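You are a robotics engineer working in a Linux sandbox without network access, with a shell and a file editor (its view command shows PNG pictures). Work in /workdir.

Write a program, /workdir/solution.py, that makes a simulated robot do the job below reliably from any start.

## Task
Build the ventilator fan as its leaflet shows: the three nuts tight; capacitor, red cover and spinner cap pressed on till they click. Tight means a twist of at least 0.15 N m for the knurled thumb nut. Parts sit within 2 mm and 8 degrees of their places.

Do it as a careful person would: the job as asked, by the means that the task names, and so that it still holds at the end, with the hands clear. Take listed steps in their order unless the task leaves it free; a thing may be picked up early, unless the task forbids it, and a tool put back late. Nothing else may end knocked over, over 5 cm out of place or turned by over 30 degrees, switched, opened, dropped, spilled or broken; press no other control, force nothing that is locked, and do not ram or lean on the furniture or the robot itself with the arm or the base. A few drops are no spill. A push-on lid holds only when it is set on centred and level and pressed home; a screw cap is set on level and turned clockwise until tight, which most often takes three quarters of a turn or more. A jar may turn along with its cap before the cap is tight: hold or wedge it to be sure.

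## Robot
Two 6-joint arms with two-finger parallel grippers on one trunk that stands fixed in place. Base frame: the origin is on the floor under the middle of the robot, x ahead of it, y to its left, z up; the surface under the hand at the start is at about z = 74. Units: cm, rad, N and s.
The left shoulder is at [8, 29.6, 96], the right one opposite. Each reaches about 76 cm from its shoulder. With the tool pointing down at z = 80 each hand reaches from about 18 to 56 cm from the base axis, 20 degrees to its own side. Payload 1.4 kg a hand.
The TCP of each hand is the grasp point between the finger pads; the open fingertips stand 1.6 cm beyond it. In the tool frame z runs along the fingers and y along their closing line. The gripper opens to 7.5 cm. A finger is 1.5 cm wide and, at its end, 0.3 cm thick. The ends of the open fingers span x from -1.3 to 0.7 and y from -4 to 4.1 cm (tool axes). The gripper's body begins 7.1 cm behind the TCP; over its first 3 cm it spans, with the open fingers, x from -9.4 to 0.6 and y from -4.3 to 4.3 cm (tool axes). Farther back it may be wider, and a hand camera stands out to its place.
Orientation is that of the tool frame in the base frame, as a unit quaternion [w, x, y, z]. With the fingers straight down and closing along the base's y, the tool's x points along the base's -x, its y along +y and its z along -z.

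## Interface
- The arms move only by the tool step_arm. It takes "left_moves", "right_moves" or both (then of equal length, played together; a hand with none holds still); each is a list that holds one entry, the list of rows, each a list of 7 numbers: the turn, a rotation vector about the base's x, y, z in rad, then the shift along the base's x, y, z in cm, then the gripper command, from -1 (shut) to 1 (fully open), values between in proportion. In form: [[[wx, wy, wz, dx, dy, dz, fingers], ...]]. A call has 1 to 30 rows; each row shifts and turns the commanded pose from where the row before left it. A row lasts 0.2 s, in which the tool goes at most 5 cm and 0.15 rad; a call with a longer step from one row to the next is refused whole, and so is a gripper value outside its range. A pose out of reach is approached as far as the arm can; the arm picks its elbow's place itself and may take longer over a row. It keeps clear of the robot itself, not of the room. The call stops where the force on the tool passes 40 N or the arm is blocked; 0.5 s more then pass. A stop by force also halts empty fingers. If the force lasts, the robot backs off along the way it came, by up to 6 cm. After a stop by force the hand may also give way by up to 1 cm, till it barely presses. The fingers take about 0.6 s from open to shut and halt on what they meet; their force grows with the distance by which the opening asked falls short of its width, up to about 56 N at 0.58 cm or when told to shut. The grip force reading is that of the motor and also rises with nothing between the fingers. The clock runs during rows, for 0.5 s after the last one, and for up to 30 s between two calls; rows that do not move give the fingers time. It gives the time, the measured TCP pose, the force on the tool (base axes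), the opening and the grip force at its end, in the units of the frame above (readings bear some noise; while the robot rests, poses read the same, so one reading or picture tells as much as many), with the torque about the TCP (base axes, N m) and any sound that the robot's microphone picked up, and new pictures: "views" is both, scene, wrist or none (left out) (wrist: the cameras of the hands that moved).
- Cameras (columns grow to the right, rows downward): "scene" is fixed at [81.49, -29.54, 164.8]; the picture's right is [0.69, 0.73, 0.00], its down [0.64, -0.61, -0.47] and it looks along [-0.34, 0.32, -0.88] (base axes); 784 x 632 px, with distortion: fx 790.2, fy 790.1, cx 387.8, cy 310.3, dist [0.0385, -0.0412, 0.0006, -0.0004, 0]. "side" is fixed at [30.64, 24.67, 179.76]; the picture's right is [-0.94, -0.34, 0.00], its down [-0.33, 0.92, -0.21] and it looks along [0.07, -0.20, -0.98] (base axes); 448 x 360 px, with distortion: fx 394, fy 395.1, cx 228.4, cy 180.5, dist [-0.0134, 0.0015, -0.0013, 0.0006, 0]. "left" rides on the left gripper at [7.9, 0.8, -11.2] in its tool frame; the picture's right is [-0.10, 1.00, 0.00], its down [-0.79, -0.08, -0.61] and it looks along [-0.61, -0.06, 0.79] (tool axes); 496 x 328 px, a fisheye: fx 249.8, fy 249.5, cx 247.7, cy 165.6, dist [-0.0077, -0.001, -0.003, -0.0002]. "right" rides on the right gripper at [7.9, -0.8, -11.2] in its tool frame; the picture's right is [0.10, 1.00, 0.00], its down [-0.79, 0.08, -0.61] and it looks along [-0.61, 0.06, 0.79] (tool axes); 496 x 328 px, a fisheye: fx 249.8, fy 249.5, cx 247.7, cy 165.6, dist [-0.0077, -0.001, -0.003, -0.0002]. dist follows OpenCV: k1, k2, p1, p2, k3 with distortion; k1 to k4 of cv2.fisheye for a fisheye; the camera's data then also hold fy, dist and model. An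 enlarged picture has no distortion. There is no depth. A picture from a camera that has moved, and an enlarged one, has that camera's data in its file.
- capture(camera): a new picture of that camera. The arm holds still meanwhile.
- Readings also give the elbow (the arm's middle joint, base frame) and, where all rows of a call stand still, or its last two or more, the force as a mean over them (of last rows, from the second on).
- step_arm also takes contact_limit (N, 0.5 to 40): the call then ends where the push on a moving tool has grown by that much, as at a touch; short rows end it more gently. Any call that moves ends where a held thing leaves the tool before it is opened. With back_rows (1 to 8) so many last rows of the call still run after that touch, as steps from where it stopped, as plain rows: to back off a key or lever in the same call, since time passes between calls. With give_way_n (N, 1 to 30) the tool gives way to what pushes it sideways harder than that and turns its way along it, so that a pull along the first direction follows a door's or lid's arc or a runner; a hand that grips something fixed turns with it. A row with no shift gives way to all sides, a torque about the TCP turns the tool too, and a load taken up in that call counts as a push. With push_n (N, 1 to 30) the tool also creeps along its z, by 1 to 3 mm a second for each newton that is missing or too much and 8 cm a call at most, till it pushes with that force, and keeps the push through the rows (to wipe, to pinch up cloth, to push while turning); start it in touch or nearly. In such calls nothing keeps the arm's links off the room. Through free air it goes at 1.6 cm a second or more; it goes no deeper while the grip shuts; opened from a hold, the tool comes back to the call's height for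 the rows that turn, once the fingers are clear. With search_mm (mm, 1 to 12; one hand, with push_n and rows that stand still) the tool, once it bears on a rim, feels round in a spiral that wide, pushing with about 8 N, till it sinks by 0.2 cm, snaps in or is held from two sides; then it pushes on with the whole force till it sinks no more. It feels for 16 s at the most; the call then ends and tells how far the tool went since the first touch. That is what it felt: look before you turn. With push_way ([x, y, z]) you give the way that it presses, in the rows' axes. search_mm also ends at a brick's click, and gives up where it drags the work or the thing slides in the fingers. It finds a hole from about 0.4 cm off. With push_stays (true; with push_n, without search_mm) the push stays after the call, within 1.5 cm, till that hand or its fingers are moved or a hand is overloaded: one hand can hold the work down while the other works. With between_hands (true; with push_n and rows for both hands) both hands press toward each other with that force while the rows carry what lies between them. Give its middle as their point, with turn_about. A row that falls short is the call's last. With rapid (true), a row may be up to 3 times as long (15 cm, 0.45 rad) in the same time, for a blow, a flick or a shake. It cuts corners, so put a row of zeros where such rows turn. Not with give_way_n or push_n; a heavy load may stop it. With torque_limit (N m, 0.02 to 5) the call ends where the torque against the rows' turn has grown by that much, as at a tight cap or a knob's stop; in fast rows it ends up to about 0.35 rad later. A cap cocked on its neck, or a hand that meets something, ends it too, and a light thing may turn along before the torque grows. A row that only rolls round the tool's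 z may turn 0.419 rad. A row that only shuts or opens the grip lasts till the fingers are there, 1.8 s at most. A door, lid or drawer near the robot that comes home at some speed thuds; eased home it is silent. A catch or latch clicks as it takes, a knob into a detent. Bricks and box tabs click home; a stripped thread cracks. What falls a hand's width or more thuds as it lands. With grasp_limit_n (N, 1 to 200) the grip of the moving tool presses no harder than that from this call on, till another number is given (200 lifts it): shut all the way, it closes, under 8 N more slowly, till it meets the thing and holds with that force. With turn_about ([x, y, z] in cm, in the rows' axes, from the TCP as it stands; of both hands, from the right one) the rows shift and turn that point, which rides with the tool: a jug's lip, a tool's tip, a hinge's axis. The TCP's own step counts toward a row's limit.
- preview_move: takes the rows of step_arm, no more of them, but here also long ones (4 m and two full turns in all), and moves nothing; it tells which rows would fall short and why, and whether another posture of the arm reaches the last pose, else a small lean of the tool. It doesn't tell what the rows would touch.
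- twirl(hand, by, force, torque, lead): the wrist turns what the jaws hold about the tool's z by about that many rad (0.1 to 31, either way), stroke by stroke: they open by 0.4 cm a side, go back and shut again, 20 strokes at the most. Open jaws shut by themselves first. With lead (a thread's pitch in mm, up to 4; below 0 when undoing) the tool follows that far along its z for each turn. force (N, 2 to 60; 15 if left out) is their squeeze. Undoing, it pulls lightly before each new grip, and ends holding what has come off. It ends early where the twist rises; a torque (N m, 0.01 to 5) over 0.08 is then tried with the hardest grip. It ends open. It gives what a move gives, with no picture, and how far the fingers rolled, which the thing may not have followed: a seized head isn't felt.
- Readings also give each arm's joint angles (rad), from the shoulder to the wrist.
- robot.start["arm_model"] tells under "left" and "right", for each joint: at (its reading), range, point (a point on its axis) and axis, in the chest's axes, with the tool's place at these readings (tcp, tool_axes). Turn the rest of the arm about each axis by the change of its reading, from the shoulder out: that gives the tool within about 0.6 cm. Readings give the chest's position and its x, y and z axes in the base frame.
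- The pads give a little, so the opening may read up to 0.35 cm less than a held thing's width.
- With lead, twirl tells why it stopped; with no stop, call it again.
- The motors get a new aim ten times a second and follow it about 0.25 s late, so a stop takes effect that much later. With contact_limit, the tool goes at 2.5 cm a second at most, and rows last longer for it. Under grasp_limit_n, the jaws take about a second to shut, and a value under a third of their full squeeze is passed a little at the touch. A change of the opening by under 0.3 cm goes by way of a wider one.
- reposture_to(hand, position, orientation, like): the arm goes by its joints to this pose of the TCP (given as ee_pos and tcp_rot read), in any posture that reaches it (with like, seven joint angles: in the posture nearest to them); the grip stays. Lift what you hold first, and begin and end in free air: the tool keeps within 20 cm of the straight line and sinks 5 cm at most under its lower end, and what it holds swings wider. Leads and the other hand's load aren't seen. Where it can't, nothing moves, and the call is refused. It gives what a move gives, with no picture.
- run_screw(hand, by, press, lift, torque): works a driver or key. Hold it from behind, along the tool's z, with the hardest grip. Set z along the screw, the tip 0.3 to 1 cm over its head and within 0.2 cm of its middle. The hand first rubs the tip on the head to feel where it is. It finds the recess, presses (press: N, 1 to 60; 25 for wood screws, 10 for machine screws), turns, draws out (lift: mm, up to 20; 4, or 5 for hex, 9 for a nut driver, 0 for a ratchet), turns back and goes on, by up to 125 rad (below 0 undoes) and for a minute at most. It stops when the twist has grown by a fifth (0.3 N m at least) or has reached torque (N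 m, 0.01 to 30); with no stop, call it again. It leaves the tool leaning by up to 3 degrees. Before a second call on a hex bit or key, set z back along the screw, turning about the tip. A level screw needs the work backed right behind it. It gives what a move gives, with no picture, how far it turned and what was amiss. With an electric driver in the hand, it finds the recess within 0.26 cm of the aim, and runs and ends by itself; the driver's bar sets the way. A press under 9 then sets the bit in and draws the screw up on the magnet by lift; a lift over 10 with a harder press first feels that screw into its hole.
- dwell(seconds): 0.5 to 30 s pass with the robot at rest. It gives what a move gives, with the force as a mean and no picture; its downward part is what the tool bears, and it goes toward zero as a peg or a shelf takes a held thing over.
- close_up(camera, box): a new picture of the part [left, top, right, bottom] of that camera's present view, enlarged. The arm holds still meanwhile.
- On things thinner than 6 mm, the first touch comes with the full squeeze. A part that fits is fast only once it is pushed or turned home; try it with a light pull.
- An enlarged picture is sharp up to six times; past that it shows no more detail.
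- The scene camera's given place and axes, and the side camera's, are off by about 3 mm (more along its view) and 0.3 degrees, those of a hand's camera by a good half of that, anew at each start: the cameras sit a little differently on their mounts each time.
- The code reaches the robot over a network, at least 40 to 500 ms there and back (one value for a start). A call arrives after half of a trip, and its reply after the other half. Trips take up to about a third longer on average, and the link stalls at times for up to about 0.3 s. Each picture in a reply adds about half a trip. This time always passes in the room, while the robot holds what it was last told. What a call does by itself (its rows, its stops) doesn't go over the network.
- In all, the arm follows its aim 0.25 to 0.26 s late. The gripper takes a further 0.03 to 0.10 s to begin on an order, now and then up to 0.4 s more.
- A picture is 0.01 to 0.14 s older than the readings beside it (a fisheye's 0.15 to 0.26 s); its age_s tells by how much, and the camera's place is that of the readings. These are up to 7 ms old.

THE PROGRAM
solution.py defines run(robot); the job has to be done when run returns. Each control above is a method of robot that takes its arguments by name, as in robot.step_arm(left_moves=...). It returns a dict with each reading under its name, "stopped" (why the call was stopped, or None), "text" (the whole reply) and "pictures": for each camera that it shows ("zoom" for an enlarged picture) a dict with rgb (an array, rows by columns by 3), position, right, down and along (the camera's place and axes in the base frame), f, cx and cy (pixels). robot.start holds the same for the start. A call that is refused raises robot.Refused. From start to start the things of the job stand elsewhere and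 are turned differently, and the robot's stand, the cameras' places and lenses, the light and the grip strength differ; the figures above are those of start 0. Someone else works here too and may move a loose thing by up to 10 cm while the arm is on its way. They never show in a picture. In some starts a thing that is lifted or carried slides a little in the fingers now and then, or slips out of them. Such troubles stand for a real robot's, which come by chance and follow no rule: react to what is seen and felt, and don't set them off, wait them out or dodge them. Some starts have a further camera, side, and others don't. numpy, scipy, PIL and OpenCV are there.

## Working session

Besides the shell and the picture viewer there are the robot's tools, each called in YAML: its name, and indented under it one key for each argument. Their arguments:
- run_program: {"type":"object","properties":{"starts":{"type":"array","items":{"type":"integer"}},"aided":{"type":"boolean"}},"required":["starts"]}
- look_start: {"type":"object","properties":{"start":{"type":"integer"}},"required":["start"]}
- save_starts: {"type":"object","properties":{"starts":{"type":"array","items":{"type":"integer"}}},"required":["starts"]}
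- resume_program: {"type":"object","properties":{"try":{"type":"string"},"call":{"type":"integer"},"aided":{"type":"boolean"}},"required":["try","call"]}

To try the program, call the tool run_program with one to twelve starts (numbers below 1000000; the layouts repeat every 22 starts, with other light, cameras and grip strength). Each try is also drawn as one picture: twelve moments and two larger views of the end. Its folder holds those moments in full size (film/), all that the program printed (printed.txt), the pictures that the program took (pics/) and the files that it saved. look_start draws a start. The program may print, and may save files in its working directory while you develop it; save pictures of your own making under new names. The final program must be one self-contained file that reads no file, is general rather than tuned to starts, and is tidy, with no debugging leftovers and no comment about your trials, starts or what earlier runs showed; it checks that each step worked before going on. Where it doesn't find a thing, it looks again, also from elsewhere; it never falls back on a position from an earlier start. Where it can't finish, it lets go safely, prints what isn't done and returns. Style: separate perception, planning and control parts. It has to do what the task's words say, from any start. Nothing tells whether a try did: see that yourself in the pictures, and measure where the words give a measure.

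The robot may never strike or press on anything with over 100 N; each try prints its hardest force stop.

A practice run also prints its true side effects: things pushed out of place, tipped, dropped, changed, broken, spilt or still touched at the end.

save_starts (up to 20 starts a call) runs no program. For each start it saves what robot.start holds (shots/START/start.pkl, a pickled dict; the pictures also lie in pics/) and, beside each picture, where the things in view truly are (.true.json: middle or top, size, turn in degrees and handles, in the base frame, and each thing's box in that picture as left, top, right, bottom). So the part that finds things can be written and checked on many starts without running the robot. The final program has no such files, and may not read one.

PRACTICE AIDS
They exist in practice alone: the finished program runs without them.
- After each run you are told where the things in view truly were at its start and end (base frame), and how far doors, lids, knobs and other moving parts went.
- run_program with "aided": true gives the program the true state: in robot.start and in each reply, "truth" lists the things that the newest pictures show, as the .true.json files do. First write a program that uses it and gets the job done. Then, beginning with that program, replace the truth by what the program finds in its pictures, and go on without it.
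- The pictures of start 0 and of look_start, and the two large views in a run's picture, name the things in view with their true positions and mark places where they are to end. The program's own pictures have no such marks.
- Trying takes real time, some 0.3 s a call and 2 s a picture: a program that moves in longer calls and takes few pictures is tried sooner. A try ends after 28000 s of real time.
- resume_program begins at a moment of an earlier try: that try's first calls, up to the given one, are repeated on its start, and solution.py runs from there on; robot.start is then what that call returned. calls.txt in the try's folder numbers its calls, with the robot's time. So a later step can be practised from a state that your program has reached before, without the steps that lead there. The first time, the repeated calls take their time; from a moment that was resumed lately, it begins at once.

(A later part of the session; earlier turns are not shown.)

View /workdir/v/see.jpg

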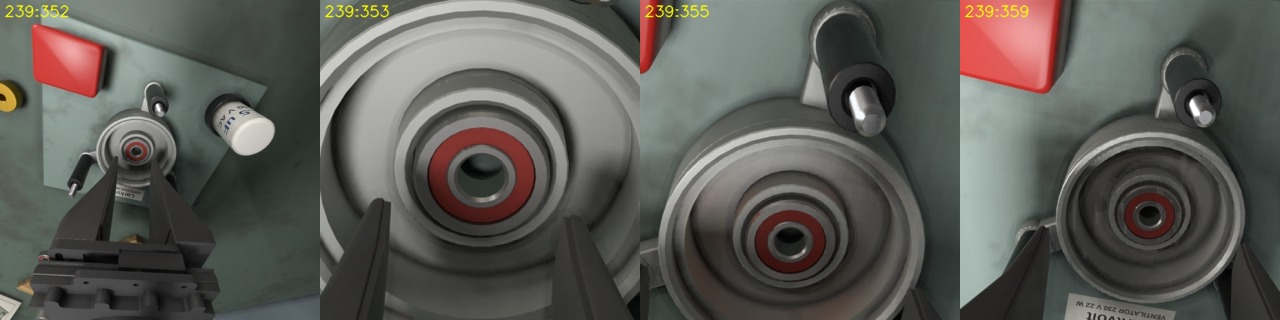

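```bash
cd /workdir && ls && wc -l src/* && cat dev/trace.py && cat build.sh && cat dev/ed.py
```

```text
__pycache__
build.sh
dev
pics
runs
shots
solution.py
src
src_v1
src_v2
src_v3
src_v4
start0
v
   114 src/a_geometry.py
   201 src/b_solids.py
    86 src/c_robot.py
   192 src/d_parts.py
   186 src/e_fitting.py
   156 src/f_calibration.py
   272 src/g_finding.py
   714 src/h_planning.py
   212 src/i_arm.py
   609 src/j_job.py
  2742 total
# dev only: tracing and recording
import pickle,time,os,json
np.set_printoptions(precision=2,suppress=True,linewidth=220,legacy='1.25')
_log=open('trace.txt','w');_depth=[0];_link=[None];_fits=open('fits.pkl','wb');_n=[0]
def say(*a):
    t=_link[0].readings['t'] if _link[0] else 0
    print('%d %.0f'%(_n[0],t),' '*_depth[0]+' '.join(str(x) for x in a),file=_log,flush=True)
def _fmt(x):
    if isinstance(x,Thing): return '%s%s'%(x.kind.name.split()[-1],np.round(x.at[:3,3],1))+(' T%d'%np.degrees(x.tilt) if x.tilt>.1 else '')
    if isinstance(x,Arm): return x.side[0].upper()
    if isinstance(x,np.ndarray): return str(x[:3,3] if x.shape==(4,4) else x) if x.size<=16 else '..'
    if type(x).__name__=='Step': return 'step:'+x.kind.name
    if isinstance(x,(float,np.floating)): return '%.2f'%x
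    if isinstance(x,tuple): return ' '.join(map(_fmt,x))
    if isinstance(x,(int,str,bool,np.bool_)) or x is None: return str(x)
    return ''
def traced(owner,name,enter=True):
    f=getattr(owner,name)
    def g(self,*a,**k):
        if enter: say(name,*map(_fmt,a))
        _depth[0]+=1
        try: r=f(self,*a,**k)
        except Setback as e:
            if not getattr(e,'said',0): say('SETBACK',e);e.said=1
            raise
        finally: _depth[0]-=1
        if not enter: say(name,*map(_fmt,a),'->',_fmt(r))
        return r
    setattr(owner,name,g)
LIMIT=[1900];_call=Link.call;_rec=open('replies.pkl','wb')
def _recorded(self,control,**k):
    _link[0]=self;r=_call(self,control,**k);_n[0]+=1
    pickle.dump((control,k,{**r,'pictures':{c:{a:b for a,b in p.items() if a!='rgb'} for c,p in r.get('pictures',{}).items()}}),_rec);_rec.flush()
    extra=[l[:300] for l in r['text'].split('\n') if 'out of reach' in l or not l.startswith(('t:','left','right','chest','stops so far','stopped'))] if control not in('close_up','capture') else []
    if r.get('t',0)>LIMIT[0]: raise RuntimeError('time cap')
    if extra or r.get('stopped'): say('!!',control,r.get('stopped'),*extra)
    return r
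Link.call=_recorded
_search=search_pose
def search_pose(view,body,spread,others=(),*a,**k):
    views=[view];f=_search(view,body,spread,others,*a,**k);d=offset_between(body.at,f.at)
    name=[v.name for v in globals().values() if isinstance(v,Kind) and v.solids is body.solids]
    say('fit',*name,'s%.2f sh%.2f'%(f.score,f.share),'d',d[:3],np.round(np.degrees(d[3:]),1),'chi%.0f'%(d@np.linalg.solve(spread,d)))
    def nm(o):
        if isinstance(o,Thing): return o.kind.name
        for kk in _ALL:
            if o.solids is kk.solids: return kk.name
        try: return round(20*o.solids[1].corners[:,1].min())
        except Exception: return None
    pickle.dump(dict(n=_n[0],name=name,cam=views[0].at,f=views[0].f,c=views[0].centre,prior=body.at,spread=spread,at=f.at,score=f.score,others=[(nm(o),o.at) for o in others]),_fits);_fits.flush()
    return f
_fmt0=_fmt
def _fmt(x):
    if isinstance(x,Errand): return '%s %s %s cost %.1f'%(type(x).__name__,_fmt0(x.arm),_fmt0(x.thing),x.cost)+(' tilt%d w%.1f o%.1f'%(np.degrees(angle_between(x.grip.tool[:3,2],-EZ)),x.grip.width,x.grip.opening) if x.grip else '')
    if isinstance(x,list): return '['+','.join(map(_fmt,x))+']'
    if isinstance(x,Kind): return x.name
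    return _fmt0(x)
for _m in 'calibrate take rake put_down let_go survey recover reconsider sweep hover fit site_frame find_frame'.split(): traced(Job,_m)
for _m in 'set_in pass_gate press_home screw_on'.split(): traced(Fitter,_m)
for _m in 'lower misfit press_in reach_nut secure'.split(): traced(Fitter,_m,False)
traced(Job,'search',False);traced(Arm,'push');traced(Arm,'wiggle')
def _wrap(owner,name,after):
    f=getattr(owner,name)
    def g(self,*a,**k):
        n=_n[0];r=f(self,*a,**k)
        try: after(self,n,r,*a)
        except Exception as e: say('trace error',name,repr(e)[:100])
        return r
    setattr(owner,name,g)
_wrap(Arm,'close_in',lambda s,n,r,goal,*a:say('close_in',_n[0]-n,offset_between(s.tool,goal)[:3],'%.1f'%np.degrees(norm(offset_between(s.tool,goal)[3:]))))
_wrap(Fitter,'lower',lambda s,n,r,*a:say('  h %.2f'%s.height,'F',s.arm.reading('ft_force')))
_wrap(Arm,'push',lambda s,n,r,*a:say('  z %.2f'%s.tool[2,3],'F',s.reading('ft_force')))
_wrap(Fitter,'turn_nut',lambda s,n,r,*a:say('turn',*map(_fmt,a),r,'turns %.2f w%.2f'%(s.turns,s.arm.opening),'T',s.arm.reading('wrist_torque'),'F',s.arm.reading('ft_force'),'e',(s.tool_at(s.nut_height)-s.arm.tool)[:3,3],'frame',s.room.frame.at[:2,3],'%.1f'%np.degrees(yaw_of(s.room.frame.at))))
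_wrap(Job,'survey',lambda s,n,r:say('room',*[_fmt(t)+'?'*int(t.doubtful) for t in s.room.things if t.error>.5],'missing',_fmt(s.room.missing())))
_wrap(Job,'take',lambda s,n,r,e:say('held w%.2f'%e.arm.opening,offset_between(e.grip.hold,e.arm.hold)))
_wrap(Job,'fit',lambda s,n,r,step:(say('DONE',step.kind.name,'cpu %.0f'%time.process_time()),checkpoint(s,'s%d'%s.steps.index(step))))
def _plain(v): return v.name if isinstance(v,Kind) else None
def checkpoint(job,tag):
    class P(pickle.Pickler):
        def persistent_id(self,o):
            if o is job.link.robot: return ('robot',)
            if isinstance(o,type) and globals().get(o.__name__) is o: return ('class',o.__name__)
            if isinstance(o,Kind): return ('kind',o.name)
            if isinstance(o,Setback): return ('none',)
            for k in _ALL:
                if o is k.solids: return ('solids',k.name)
    try:
        keep=job.link.readings;job.link.readings={k:v for k,v in keep.items() if k!='pictures'}
        with open('state_%s_%d.pkl'%(tag,_n[0]),'wb') as f: P(f).dump(job.__dict__)
    except Exception as e: say('no checkpoint',repr(e)[:100])
    job.link.readings=keep
_ALL=[v for v in list(globals().values()) if isinstance(v,Kind)]
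def restore(path,robot):
    K={k.name:k for k in _ALL}
    class U(pickle.Unpickler):
        def persistent_load(self,p): return None if p[0]=='none' else robot if p[0]=='robot' else globals()[p[1]] if p[0]=='class' else K[p[1]] if p[0]=='kind' else K[p[1]].solids
    job=Job.__new__(Job);job.__dict__=U(open(path,'rb')).load();_link[0]=job.link
    return job

_wrap(Job,'prepare',lambda s,n,r:(say('ROOM',*[_fmt(t) for t in s.room.things],'missing',_fmt(s.room.missing())),checkpoint(s,'p')))
_wrap(Job,'site_frame',lambda s,n,r:checkpoint(s,'f'))
_rec0=Job.recover
def _rec1(s,sb): checkpoint(s,'r');return _rec0(s,sb)
Job.recover=_rec1
_run=run
def run(robot):
    try: _run(robot)
    except Exception:
        import traceback
        tb=traceback.format_exc();say(tb);print('CRASH',tb[-300:])
#!/bin/bash
# usage: build.sh [extra dev files...]
cd /workdir; cat src/*.py "$@" | python -c "import sys;print(sys.stdin.read().rstrip())" > solution.py; python -m py_compile solution.py && wc -l solution.py
def sub(path, old, new, count=1):
    path='/workdir/src/'+path if '/' not in path else path
    s=open(path).read(); assert old in s,(path,old); open(path,'w').write(s.replace(old,new,count))
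def between(path, a, b, new):
    path='/workdir/src/'+path if '/' not in path else path
    s=open(path).read(); i=s.index(a); j=s.index(b,i) if b else len(s); open(path,'w').write(s[:i]+new+s[j:])
G,H,I,J,D,F,E_='g_finding.py','h_planning.py','i_arm.py','j_job.py','d_parts.py','f_calibration.py','e_fitting.py'
```

```bash
cd /workdir && cat src/j_job.py
```

```text
# ======================================================================================
# Control: looking, taking and putting down
# ======================================================================================

SEARCH_POINTS = [np.array([x, y, TABLE]) for x in (29, 48, 67) for y in (-36, -17, 2, 20, 37)]


class Bench:
    """Both arms at the table."""

    def __init__(self, robot):
        self.link = Link(robot)
        self.arms = [Arm(self.link, side) for side in SIDES]
        self.room = Room()

    def fold(self, arm, posture):
        if np.abs(arm.q - posture).max() > 0.1:
            arm.follow(route(self.room, arm, posture))

    def park(self, *arms):
        for arm in arms:
            self.fold(arm, arm.parked)

    def scene(self):
        """The scene camera's view, with the arms out of its way."""
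        for arm in sorted(self.arms, key=lambda arm: arm.tool[2, 3]):
            self.fold(arm, arm.out_of_view)
        return self.link.scene()

    def travel(self, arm, tool):
        self.park(*(other for other in self.arms if other is not arm))
        arm.follow(route(self.room, arm, arm.joints_for(tool)))

    def calibrate(self, arm):
        """Before an arm's first work, its camera looks at the frame from several sides."""
        if arm.calibrated:
            return
        frame, seen = self.room.frame, 0
        for swerve, tilt, distance in ((0, 0.1, 32), (1.1, 0, 28), (-1.1, 0, 28), (0, 0.6, 30)):
            if (tool := viewpoint(self.room, arm, frame.at[:3, 3], distance, swerve, tilt)) is not None:
                self.travel(arm, tool)
                frame.error = 0.15
                seen += self.look_at(arm, frame, again=seen > 0)
        if seen < 2:
            raise FrameLost("the hand does not see the frame")
        arm.calibrated = True

    def in_view(self, arm, *besides):
        if arm.load:
            arm.load.at = arm.load_pose
        return [thing for thing in self.room.without(*besides) if norm(thing.middle - arm.tool[:3, 3]) < 30]

    def look_at(self, arm, thing, least=0.22, again=False):
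        """Corrects a thing's pose from a hand's picture. It tells whether the thing is there."""
        shot = arm.picture_of(thing.outline(), 0.8 + 2 * thing.error + (thing.rival is not None))
        return locate(arm.calibration, shot, thing, arm.opening, self.in_view(arm, thing), least, again)

    def look_at_frame(self, arm):
        for error in (self.room.frame.error, 1.0):
            self.room.frame.error = error
            if self.look_at(arm, self.room.frame):
                return
        raise FrameLost("the frame is not where it was")

    def sight(self, arm, thing, spread):
        shot = arm.picture_of(thing.outline(), 0.8)
        return sight(arm.calibration, shot, thing, spread, arm.opening, self.in_view(arm, thing))

    def look_at_load(self, arm):
        others = self.in_view(arm, arm.load)
        shot = arm.picture_of(arm.load.outline(), 0.8)
        hold = locate_held(arm.calibration, shot, arm.load, arm.hold, arm.grip.hold[:3, 3], arm.opening, others)
        if hold is None:
            raise Setback(f"the {arm.load.kind.name} does not lie right in the fingers")
        arm.hold = hold

    def survey(self):
        """Looks for missing things with the scene camera."""
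        view = self.scene()
        for frame in self.room.of_kind(FRAME):
            if (seen := frame_in_scene(view, frame, 1.0)) is not None:
                view.at = shifted(view.at, (frame.at[:3, 3] - seen[:3, 3]) * [1, 1, 0])
        Finder(view, self.room).find_missing()

    def nearest_arm(self, point):
        return min(self.arms, key=lambda arm: norm(point - arm.linkage.base))

    def hover(self, point, distance, swerve=0.0):
        """Brings a hand to where its camera sees a point, and gives that arm."""
        arm = self.nearest_arm(point)
        if (tool := viewpoint(self.room, arm, point, distance, swerve, 0.25)) is not None:
            arm.asked = WIDEST
            self.travel(arm, tool)
        return arm

    def search(self, arm, point, radius, kinds):
        """Looks for missing things round a point with a hand's camera, and gives those that a closer look bears out."""
        picture, q = arm.picture_of(point + radius * np.array([EX, -EX, EY, -EY]), 0)
        tool, known = arm.calibration.tool(q), list(self.room.things)
        view = View(picture, tool @ arm.calibration.lens())
        Finder(view, self.room, gripper_body(tool, arm.opening)).find_missing(kinds)
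        for thing in self.room.without(*known):
            if not self.look_at(arm, thing, 0.3):
                self.room.things.remove(thing)
        return self.room.without(*known)

    def sweep(self, kinds):
        """Searches the whole table with the hands' cameras till nothing of these kinds is missing."""
        for point in sorted(SEARCH_POINTS, key=lambda point: norm(point - self.room.last_missed)):
            if set(kinds) & set(self.room.missing()):
                self.search(self.hover(point, 28), point, 12, kinds)

    def find(self, kind):
        count = len(self.room.of_kind(kind))
        self.survey()
        if len(self.room.of_kind(kind)) == count:
            self.sweep([kind])
        if len(self.room.of_kind(kind)) == count:
            self.room.ruled_out.clear()
            raise Setback(f"the {kind.name} is not to be found")

    def reconsider(self, thing):
        """Looks afresh, from near by, where a thing was thought to be. It may lie otherwise, or be gone."""
        thing.doubtful, thing.error = False, 0.6
        for look in range(2):
            arm = self.hover(thing.middle, 22, self.swerve_for(thing) + 0.9 * look)
            self.room.things.remove(thing)
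            for board in self.room.of_kind(BOARD):
                if abs(footprint_distance(board, thing.middle[None])) < thing.kind.radius + 2:
                    self.look_at(arm, board)
            found = self.search(arm, thing.middle, 3 + thing.kind.radius + thing.kind.height / 2, [thing.kind])
            if not found and thing.misses < 3 and self.look_at(arm, thing, 0.3):
                found = [thing]
                self.room.things.append(thing)
            for other in found or self.search(arm, thing.middle, 13, [thing.kind]):
                moved = norm(other.middle - thing.middle) > 1.5
                other.doubtful, other.misses = moved and other.doubtful, 0 if moved else thing.misses
                return
            self.room.things.append(thing)
        self.room.things.remove(thing)
        self.room.ruled_out.append(thing)
        self.room.last_missed = thing.middle

    def swerve_for(self, thing):
        """A thing that lies on its side is best seen from one of its ends."""
        way, axis = thing.middle - self.nearest_arm(thing.middle).linkage.base, thing.at[:3, 2]
        swerve = wrap(np.arctan2(axis[1], axis[0]) - np.arctan2(way[1], way[0]), np.pi)
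        return np.clip(swerve, -1, 1) if thing.kind is FUSE and abs(axis[2]) < 0.5 else 0.0

    def missed(self, thing, why):
        thing.misses += 1
        return Setback(why)

    def aim_at(self, errand):
        """Brings the hand near a thing, and looks at it and its neighbours till the grip is certain."""
        arm, thing = errand.arm, errand.thing
        for _ in range(3):
            arm.asked, grip = errand.grip.opening, errand.grip
            self.travel(arm, grip.lookout)
            for other in self.room.without(thing, *self.room.of_kind(LEAFLET)):
                if hand_clearance(self.room, grip.tool, grip.opening, [other])[0] < 0.3 + other.error:
                    self.look_at(arm, other)
            if not self.look_at(arm, thing):
                thing.doubtful = True
                raise self.missed(thing, f"the {thing.kind.name} is not where it was")
            if not errand.plan(arm.tool).grip:
                break
            if norm(offset_between(arm.tool, errand.grip.lookout) * [1, 1, 0.5, 5, 5, 5]) < 2.5:
                return
        raise self.missed(thing, f"no good grip on the {thing.kind.name}")

    def reach_in(self, errand):
        """Brings the fingers to a grip. Where they only just clear the ground, they go on till they touch it."""
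        self.aim_at(errand)
        arm, thing, grip = errand.arm, errand.thing, errand.grip
        arm.asked = grip.opening
        error = offset_between(arm.tool, grip.tool)
        if norm(np.cross(error[:3], grip.way)) > 0.6 or norm(error[3:]) > 0.08:
            arm.glide(grip.before(grip.back), rest=1)
        gap = gripper_body(grip.tool, grip.opening).outline()[:, 2].min() - self.room.support(thing.middle)
        if arm.close_in(shifted(grip.tool, -0.15 * EZ * (gap < 0.2)), grip.way, careful=1.0) > 0.6:
            arm.back_to(grip.before(grip.back))
            thing.error = 0.6
            raise self.missed(thing, f"the fingers do not get to the {thing.kind.name}")

    def take(self, errand):
        """Grips a thing and lifts it."""
        self.reach_in(errand)
        arm, thing, grip, tool = errand.arm, errand.thing, errand.grip, errand.arm.tool
        arm.set_fingers(0)
        if not -0.45 - grip.slack < arm.opening - grip.width < 0.25:
            arm.set_fingers(grip.opening)
            arm.back_to(grip.before(grip.back))
            thing.doubtful = True
            raise self.missed(thing, f"the fingers missed the {thing.kind.name}")
        arm.load, arm.hold, arm.grip = thing, inverse(grip.start) @ tool, grip
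        arm.back_to(shifted(tool, (way_up(self.room, thing) + grip.lift) * EZ))
        thing.misses += 1
        if not isinstance(errand, Moving):
            self.look_at_load(arm)
        thing.misses = 0

    def rake(self, errand):
        self.reach_in(errand)
        arm, thing, grip = errand.arm, errand.thing, errand.grip
        arm.glide(shifted(grip.end, -0.3 * EZ), 2.5, rest=1)
        arm.back_to(shifted(grip.end, grip.back * EZ - 0.1 * grip.stroke))
        thing.at, thing.doubtful, thing.misses = shifted(thing.at, grip.stroke), True, 0

    def let_go(self, arm):
        thing, tool = arm.load, arm.tool
        thing.at, arm.load = arm.load_pose, None
        arm.set_fingers(widest_opening(self.room, tool, arm.opening, self.room.without(thing)))
        self.withdraw(arm, tool, thing)

    def withdraw(self, arm, tool, thing):
        back = max(way_out(self.room, tool, other) for other in [thing, *self.room.around(thing)])
        arm.back_to(backed_off(tool, back))

    def put_down(self, arm, place):
        """Puts the held thing down at a place or, with none, where it was taken from."""
        thing, place = arm.load, arm.grip.start if place is None else place
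        turned_over = angle_between(place[:3, 2], arm.grip.start[:3, 2]) > 0.5 and abs(place[2, 2]) > 0.9
        self.travel(arm, shifted(place @ arm.hold, 2 * EZ))
        with contextlib.suppress(Setback):
            self.look_at_load(arm)
        arm.close_in(shifted(place @ arm.hold, 0.4 * EZ), careful=0.5)
        arm.glide(shifted(place @ arm.hold, -0.3 * EZ), 2.0, rest=1)
        self.let_go(arm)
        thing.at = place
        fall = thing.outline()[:, 2].min() - self.room.cleared_of(thing).support(thing.middle)
        thing.at, thing.error = shifted(place, -fall * EZ), 0.3
        thing.doubtful = not self.look_at(arm, thing) or turned_over and not thing.kind.two_ended

    def shift(self, errand):
        if isinstance(errand, Raking):
            self.rake(errand)
        else:
            self.take(errand)
            self.put_down(errand.arm, errand.destination())


# ======================================================================================
# Control: fitting a part
# ======================================================================================

PECKS = [(0, 0), (0, 0), (0.18, 0), (-0.18, 0), (0, 0.16), (0, -0.16), (0.34, 0), (-0.34, 0),
         (0.2, 0.18), (-0.2, -0.18), (0.2, -0.18), (-0.2, 0.18)]
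THREAD_START, PITCH, TIGHT = 0.5, 0.08, 0.26


class Fitter:
    """One arm puts one part into its place on the frame."""

    def __init__(self, bench, arm, step, thing):
        self.bench, self.room, self.arm, self.step, self.thing = bench, bench.room, arm, step, thing
        self.place, self.aside, self.snaps = step.place, np.zeros(3), bench.link.snaps
        self.arrived, self.entered, self.turns = False, False, 0.0

    @property
    def clicked(self):
        return self.bench.link.snaps > self.snaps

    @property
    def height(self):
        """How far the held part is over its seat."""
        return self.arm.load_pose[2, 3] - (self.room.frame.at @ self.place)[2, 3]

    @property
    def rotor(self):
        return self.room.of_kind(ROTOR)[0]

    def seat(self, height=0.0):
        """The part's pose so far over its place; near the shaft's tip it follows the shaft's lean."""
        frame = self.room.frame.at
        at = shifted(frame @ self.place, height * EZ)
        if self.step.on_shaft:
            tip = carry(self.rotor.at, ROTOR.height * EZ)
            at = shifted(at, (tip - frame[:3, 3]) * [1, 1, 0] * np.clip((at[2, 3] - tip[2]) / 3 + 1.3, 0, 1))
        return at

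    def tool_at(self, height):
        return shifted(self.seat(height), self.aside) @ self.arm.hold

    def look_at_shaft(self):
        """Finds how the rotor leans in its bearing."""
        self.rotor.at = self.room.frame.at @ pose(None, ROTOR_FOOT * EZ)
        play = 0.008 if any(part.kind is SHIELD for part in self.room.frame.fitted) else 0.025
        fit = self.bench.sight(self.arm, self.rotor, spread_of([0.03, 0.03, 0.04], play, pivot=0.7 * EZ))
        if fit.score > 0.15:
            self.rotor.at = fit.at

    def take_aim(self, gate):
        self.bench.look_at_load(self.arm)
        self.bench.look_at_frame(self.arm)
        if self.step.on_shaft and gate == self.step.gates[0]:
            self.look_at_shaft()

    def lower(self, height):
        """Lowers the held part to a height over its seat, a little at a time. It tells whether it got there."""
        level, stride = self.height, 1.0
        while level > height:
            level, stride = max(level - stride, height), 2.0
            self.arm.glide(self.tool_at(level - 0.3), 3.0, rest=1)
            for force in (6, 9, None):
                if self.height < level + 0.22:
                    break
                if force is None:
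                    return False
                self.arm.wiggle(force)
        return True

    def press_in(self):
        """Presses the held part in from its last gate. It tells whether it went in."""
        gate = self.step.gates[-1]
        self.lower(max(gate - 0.45, 0))
        for force in (14, 22, 30):
            if self.clicked or self.height > gate - 0.15 and force > 14:
                break
            self.arm.push(force, 2.4)
        return self.clicked or self.height < 0.1

    def pass_gate(self, gate, height):
        """Lowers the held part past a gate; where it lands on a rim, it tries again a little aside."""
        middle, across = self.aside, unit(self.tool_at(0)[:3, 1] * [1, 1, 0])
        for peck, (along, aside) in enumerate(PECKS):
            self.aside = middle + along * np.cross(across, EZ) + aside * across
            if peck:
                self.arm.back_to(self.tool_at(gate + 1.6))
            if peck or gate == self.step.gates[0]:
                self.take_aim(gate)
            if self.arm.close_in(self.tool_at(gate + 0.3)) > 1.2:
                break
            if self.press_in() if self.step.clicks and gate == self.step.gates[-1] else self.lower(height):
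                return
        raise Setback(f"the {self.step.kind.name} does not go in")

    def set_in(self, errand):
        """Brings the held part to its place, as far down as the fingers can take it."""
        release = errand.destination()
        if release is None:
            raise Setback(f"no way to set the {self.step.kind.name} in")
        self.place = inverse(self.room.frame.at) @ release
        short = THREAD_START - 0.05 if self.step.kind is NUT else self.place[2, 3] - self.step.place[2, 3]
        self.place[:3, 3] = self.step.place[:3, 3]
        gates = self.step.gates
        self.bench.travel(self.arm, self.tool_at(gates[0] + 2.2))
        self.arrived = True
        for gate, height in zip(gates, [gate + 0.7 for gate in gates[1:]] + [short]):
            self.pass_gate(gate, height)
        self.aside, self.entered = np.zeros(3), True

    def misfit(self):
        """How far over its seat the part is seen, and its tilt; None if it is not seen there."""
        thing = self.thing
        self.bench.look_at_frame(self.arm)
        thing.at = self.seat()
        spread = spread_of([0.08, 0.08, 0.4], [0.06, 0.06, 0.03], pivot=thing.kind.middle)
        fit = self.bench.sight(self.arm, thing, spread)
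        seen = Thing(thing.kind, fit.at)
        return (seen.middle[2] - thing.middle[2], seen.tilt) if fit.score > 0.17 else None

    def press_home(self, height, force):
        """Presses on the part's top with the fingertips."""
        arm, hold = self.arm, pose(DOWN, EZ * (self.thing.kind.height + FINGERTIP))
        places = [(0.0, at) for at in turns_of(self.seat(), 0)]
        place, _ = best_release(self.room, arm, hold, self.step.rim - 0.6, places, 4, self.room.without(self.thing))
        if place is None:
            raise Setback(f"no room to press the {self.step.kind.name} home")
        above = shifted(place @ hold, EZ * max(height + 2, self.step.gates[0] - self.thing.kind.height + 1.5))
        arm.asked = self.step.rim
        self.bench.travel(arm, above)
        arm.close_in(shifted(place @ hold, EZ * (height + 0.2)))
        arm.push(force, 3.0)
        arm.back_to(above)

    def secure(self):
        """Presses the part home till it sits. It tells whether the part is seen in its place at all."""
        forces = (20, 28, 35) if self.step.clicks else (6, 12, 20)
        for presses in range(len(forces) + 1):
            if (seen := self.misfit()) is None:
                return False
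            height, tilt = seen
            sits = height < 0.17 + 0.06 * presses and tilt < 0.1 + 0.02 * presses
            if self.clicked or sits and (not self.step.clicks or presses == len(forces)):
                return True
            if presses < len(forces):
                self.press_home(max(height, 0), forces[presses])
        raise Setback(f"the {self.step.kind.name} does not sit right")

    @property
    def nut_height(self):
        return max(THREAD_START - PITCH * self.turns, 0)

    def regrip_nut(self, look):
        """Opens the fingers, turns the hand back and centres it on the nut again."""
        arm = self.arm
        arm.asked = NUT_OPENING
        arm.glide(self.tool_at(self.nut_height + 0.1), spin=1.6, wait=1, rest=1, rapid=True)
        if look:
            self.bench.look_at_frame(arm)
        goal = self.tool_at(self.nut_height)
        for _ in range(2):
            error = offset_between(arm.tool, goal)
            if 0.18 < max(norm(error[:2]), abs(error[2])) < 0.7:
                arm.nudge(0.8 * error, 1)
        if norm(offset_between(arm.tool, goal)[:3]) > 0.4:
            arm.back_to(self.tool_at(3))
            arm.close_in(goal)

    def turn_nut(self, angle, gently):
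        """Grips the nut and turns it clockwise. It tells whether that took a tight nut's twist."""
        arm, start = self.arm, self.arm.tool
        sinking = PITCH * angle / (2 * np.pi) + 0.4 * (self.turns < 1)
        end = turned(self.tool_at(self.nut_height - sinking), -angle * EZ, self.seat()[:3, 3])
        arm.asked = 0
        stopped = arm.glide(end, spin=0.6 if gently else 1.4, wait=1, rest=1, torque_limit=TIGHT, rapid=not gently)
        twist = arm.reading("wrist_torque")[2]
        self.turns += (wrap(yaw_of(start @ inverse(arm.tool)) - 2) + 2) / (2 * np.pi)
        if stopped:
            arm.send([np.r_[SAG * EZ, 0, 0, 0]])
        return bool(stopped) or twist > TIGHT + 0.04

    def reach_nut(self):
        """Brings the hand that can make the longer strokes to the nut. It gives the angle of a stroke."""
        hold, things = pose(DOWN, (FINGERTIP + 0.5) * EZ), self.room.without(self.thing)
        strokes = {arm: nut_stroke(self.room, arm, self.step, hold, things) for arm in self.bench.arms}
        arm = self.arm = max(strokes, key=lambda arm: strokes[arm][1] + 0.4 * (arm is self.arm))
        start, angle = strokes[arm]
        if start is None:
            raise Setback("no room to turn the nut")
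        self.place, arm.hold, arm.asked = inverse(self.room.frame.at) @ start, hold, NUT_OPENING
        self.bench.travel(arm, self.tool_at(3))
        self.bench.look_at_frame(arm)
        arm.close_in(self.tool_at(self.nut_height))
        return angle

    def screw_on(self):
        """Turns the nut down its stud stroke by stroke till it is tight. It tells whether the nut is there at all."""
        angle, stalls = self.reach_nut(), 0
        for stroke in range(90):
            self.thing.at = self.seat(self.nut_height)
            gently = self.nut_height < 0.06 or stalls > 0
            if stroke:
                self.regrip_nut(stroke % 3 == 1 or gently)
            stalls = stalls + 1 if self.turn_nut(min(angle, 2.0) if gently else angle, gently) else 0
            there = abs(self.arm.opening - 2.1) < 0.25
            if not there or stalls == 2 or self.turns > 11:
                break
        tool = self.arm.tool
        self.arm.set_fingers(NUT_OPENING)
        self.bench.withdraw(self.arm, tool, self.thing)
        if there and stalls < 2:
            raise Setback("the nut does not get tight")
        return there

    def finish(self):
        """Makes the part fast and leaves it. It tells whether the part is seen or felt in its place."""
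        if self.arm.load:
            self.bench.let_go(self.arm)
        elif self.step.kind is not NUT:
            self.bench.travel(self.arm, self.tool_at(self.step.gates[0] + 3))
        return self.screw_on() if self.step.kind is NUT else self.secure()


# ======================================================================================
# Control: the job
# ======================================================================================

class Job(Bench):
    def __init__(self, robot):
        super().__init__(robot)
        self.steps, self.setback = leaflet(), None

    def prepare(self):
        """Finds all things."""
        if {FRAME, BOARD} & set(self.room.missing()):
            self.survey()
        self.sweep([FRAME])
        if {FRAME, BOARD} & set(self.room.missing()):
            raise Setback("the frame or the board is not to be seen")
        for arm in self.arms:
            self.calibrate(arm)
        self.clear_doubts()
        self.sweep(KIT)
        self.clear_doubts()

    def clear_doubts(self, kind=None):
        for _ in range(2):
            for thing in self.room.loose(kind):
                if thing.doubtful:
                    self.reconsider(thing)

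    def site_frame(self):
        """Stands the frame where both arms work well, after clearing that place."""
        self.clear_doubts()
        if (site := choose_site(self.room, self.arms)) is None or site is self.room.frame.at:
            return
        for thing in in_the_way(self.room, site):
            if not (errand := removal(self.room, self.arms, thing, [Thing(FRAME, site)])):
                raise Setback(f"no way to move the {thing.kind.name} aside")
            self.shift(errand)
        if not (errand := first_feasible([Siting(self.room, arm, site) for arm in self.arms])):
            raise Setback("no way to move the frame")
        self.shift(errand)

    def fetch(self, step):
        """Gets a part into a hand in a way that suits its place, and gives that errand."""
        for _ in range(9):
            self.clear_doubts(step.kind)
            if not (errand := next_errand(self.room, self.arms, step)):
                for thing in self.room.loose(step.kind):
                    self.reconsider(thing)
                errand = roundabout_errand(self.room, self.arms, step)
            if isinstance(errand, Fitting):
                self.take(errand)
                return errand
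            if errand:
                self.shift(errand)
            elif step.kind in self.room.missing():
                self.find(step.kind)
            else:
                raise Setback(f"no way to take the {step.kind.name}")
        raise Setback(f"the {step.kind.name} does not come to lie well")

    def bring(self, step):
        """Fetches a part and sets it in. One that slips out right over its place may have fallen into it."""
        errand = self.fetch(step)
        arm, fitter = errand.arm, Fitter(self, errand.arm, step, errand.thing)
        try:
            fitter.set_in(errand)
        except Setback:
            if not (arm.lost_load and fitter.arrived):
                raise
            arm.load, arm.asked, fitter.aside = None, arm.grip.opening, np.zeros(3)
            arm.back_to(fitter.tool_at(step.gates[0] + 3))
        self.room.frame.fitted.append(errand.thing)
        step.fitter = fitter

    def fit(self, step):
        if not step.fitter:
            self.bring(step)
        if not step.fitter.finish():
            thing = step.fitter.thing
            self.room.things.remove(thing)
            count = len(self.room.of_kind(step.kind))
            self.survey()
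            if len(self.room.of_kind(step.kind)) > count or step.kind is NUT or not step.fitter.entered:
                self.room.frame.fitted.remove(thing)
                step.fitter = None
                raise Setback(f"the {step.kind.name} is not in its place")
            self.room.things.append(thing)
        step.done = True

    def find_frame(self, lost):
        frames = self.room.of_kind(FRAME)
        if frames and frames[0].fitted:
            if lost:
                if (at := frame_in_scene(self.scene(), frames[0], 5)) is not None:
                    frames[0].move_to(at)
                    frames[0].error = 0.8
        elif not frames or lost or frames[0].doubtful and frames[0].misses:
            self.room.things = self.room.without(*frames)
            self.survey()
            self.sweep([FRAME])
            if FRAME in self.room.missing():
                raise Setback("the frame is not to be seen")

    def recover(self, setback):
        """Gets the hands clear and empty again, and makes sure of the frame."""
        for arm in self.arms:
            if arm.lost_load:
                self.room.things.remove(arm.load)
                self.room.last_missed, arm.load = arm.tool[:3, 3], None
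            if arm.tool[2, 3] < TABLE + 15 and (q := raised(arm, arm.tool, TABLE + 16)) is not None:
                arm.back_to(arm.calibration.tool(q))
            if arm.load and arm.load.kind in (FRAME, ROTOR):
                self.put_down(arm, None)
            elif arm.load:
                self.put_down(arm, Errand(self.room, arm, arm.load).destination())
        self.find_frame(isinstance(setback, FrameLost))

    def attempt(self, work, *arguments, tries=6):
        """Does a piece of work, and after a setback does it again. It tells whether it got done."""
        for _ in range(tries):
            try:
                if self.setback:
                    self.recover(self.setback)
                self.setback = None
                work(*arguments)
                return True
            except Setback as setback:
                print(f"Setback: {setback}.")
                self.setback = setback
        return False

    def build(self):
        if self.attempt(self.prepare):
            self.attempt(self.site_frame)
            for step in self.steps:
                if not self.attempt(self.fit, step, tries=10):
                    break
        self.attempt(self.park, *self.arms)
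        return [step.kind.name for step in self.steps if not step.done]


def run(robot):
    undone = Job(robot).build()
    print("Not done: " + ", ".join(undone) + "." if undone else "The fan is built.")
```

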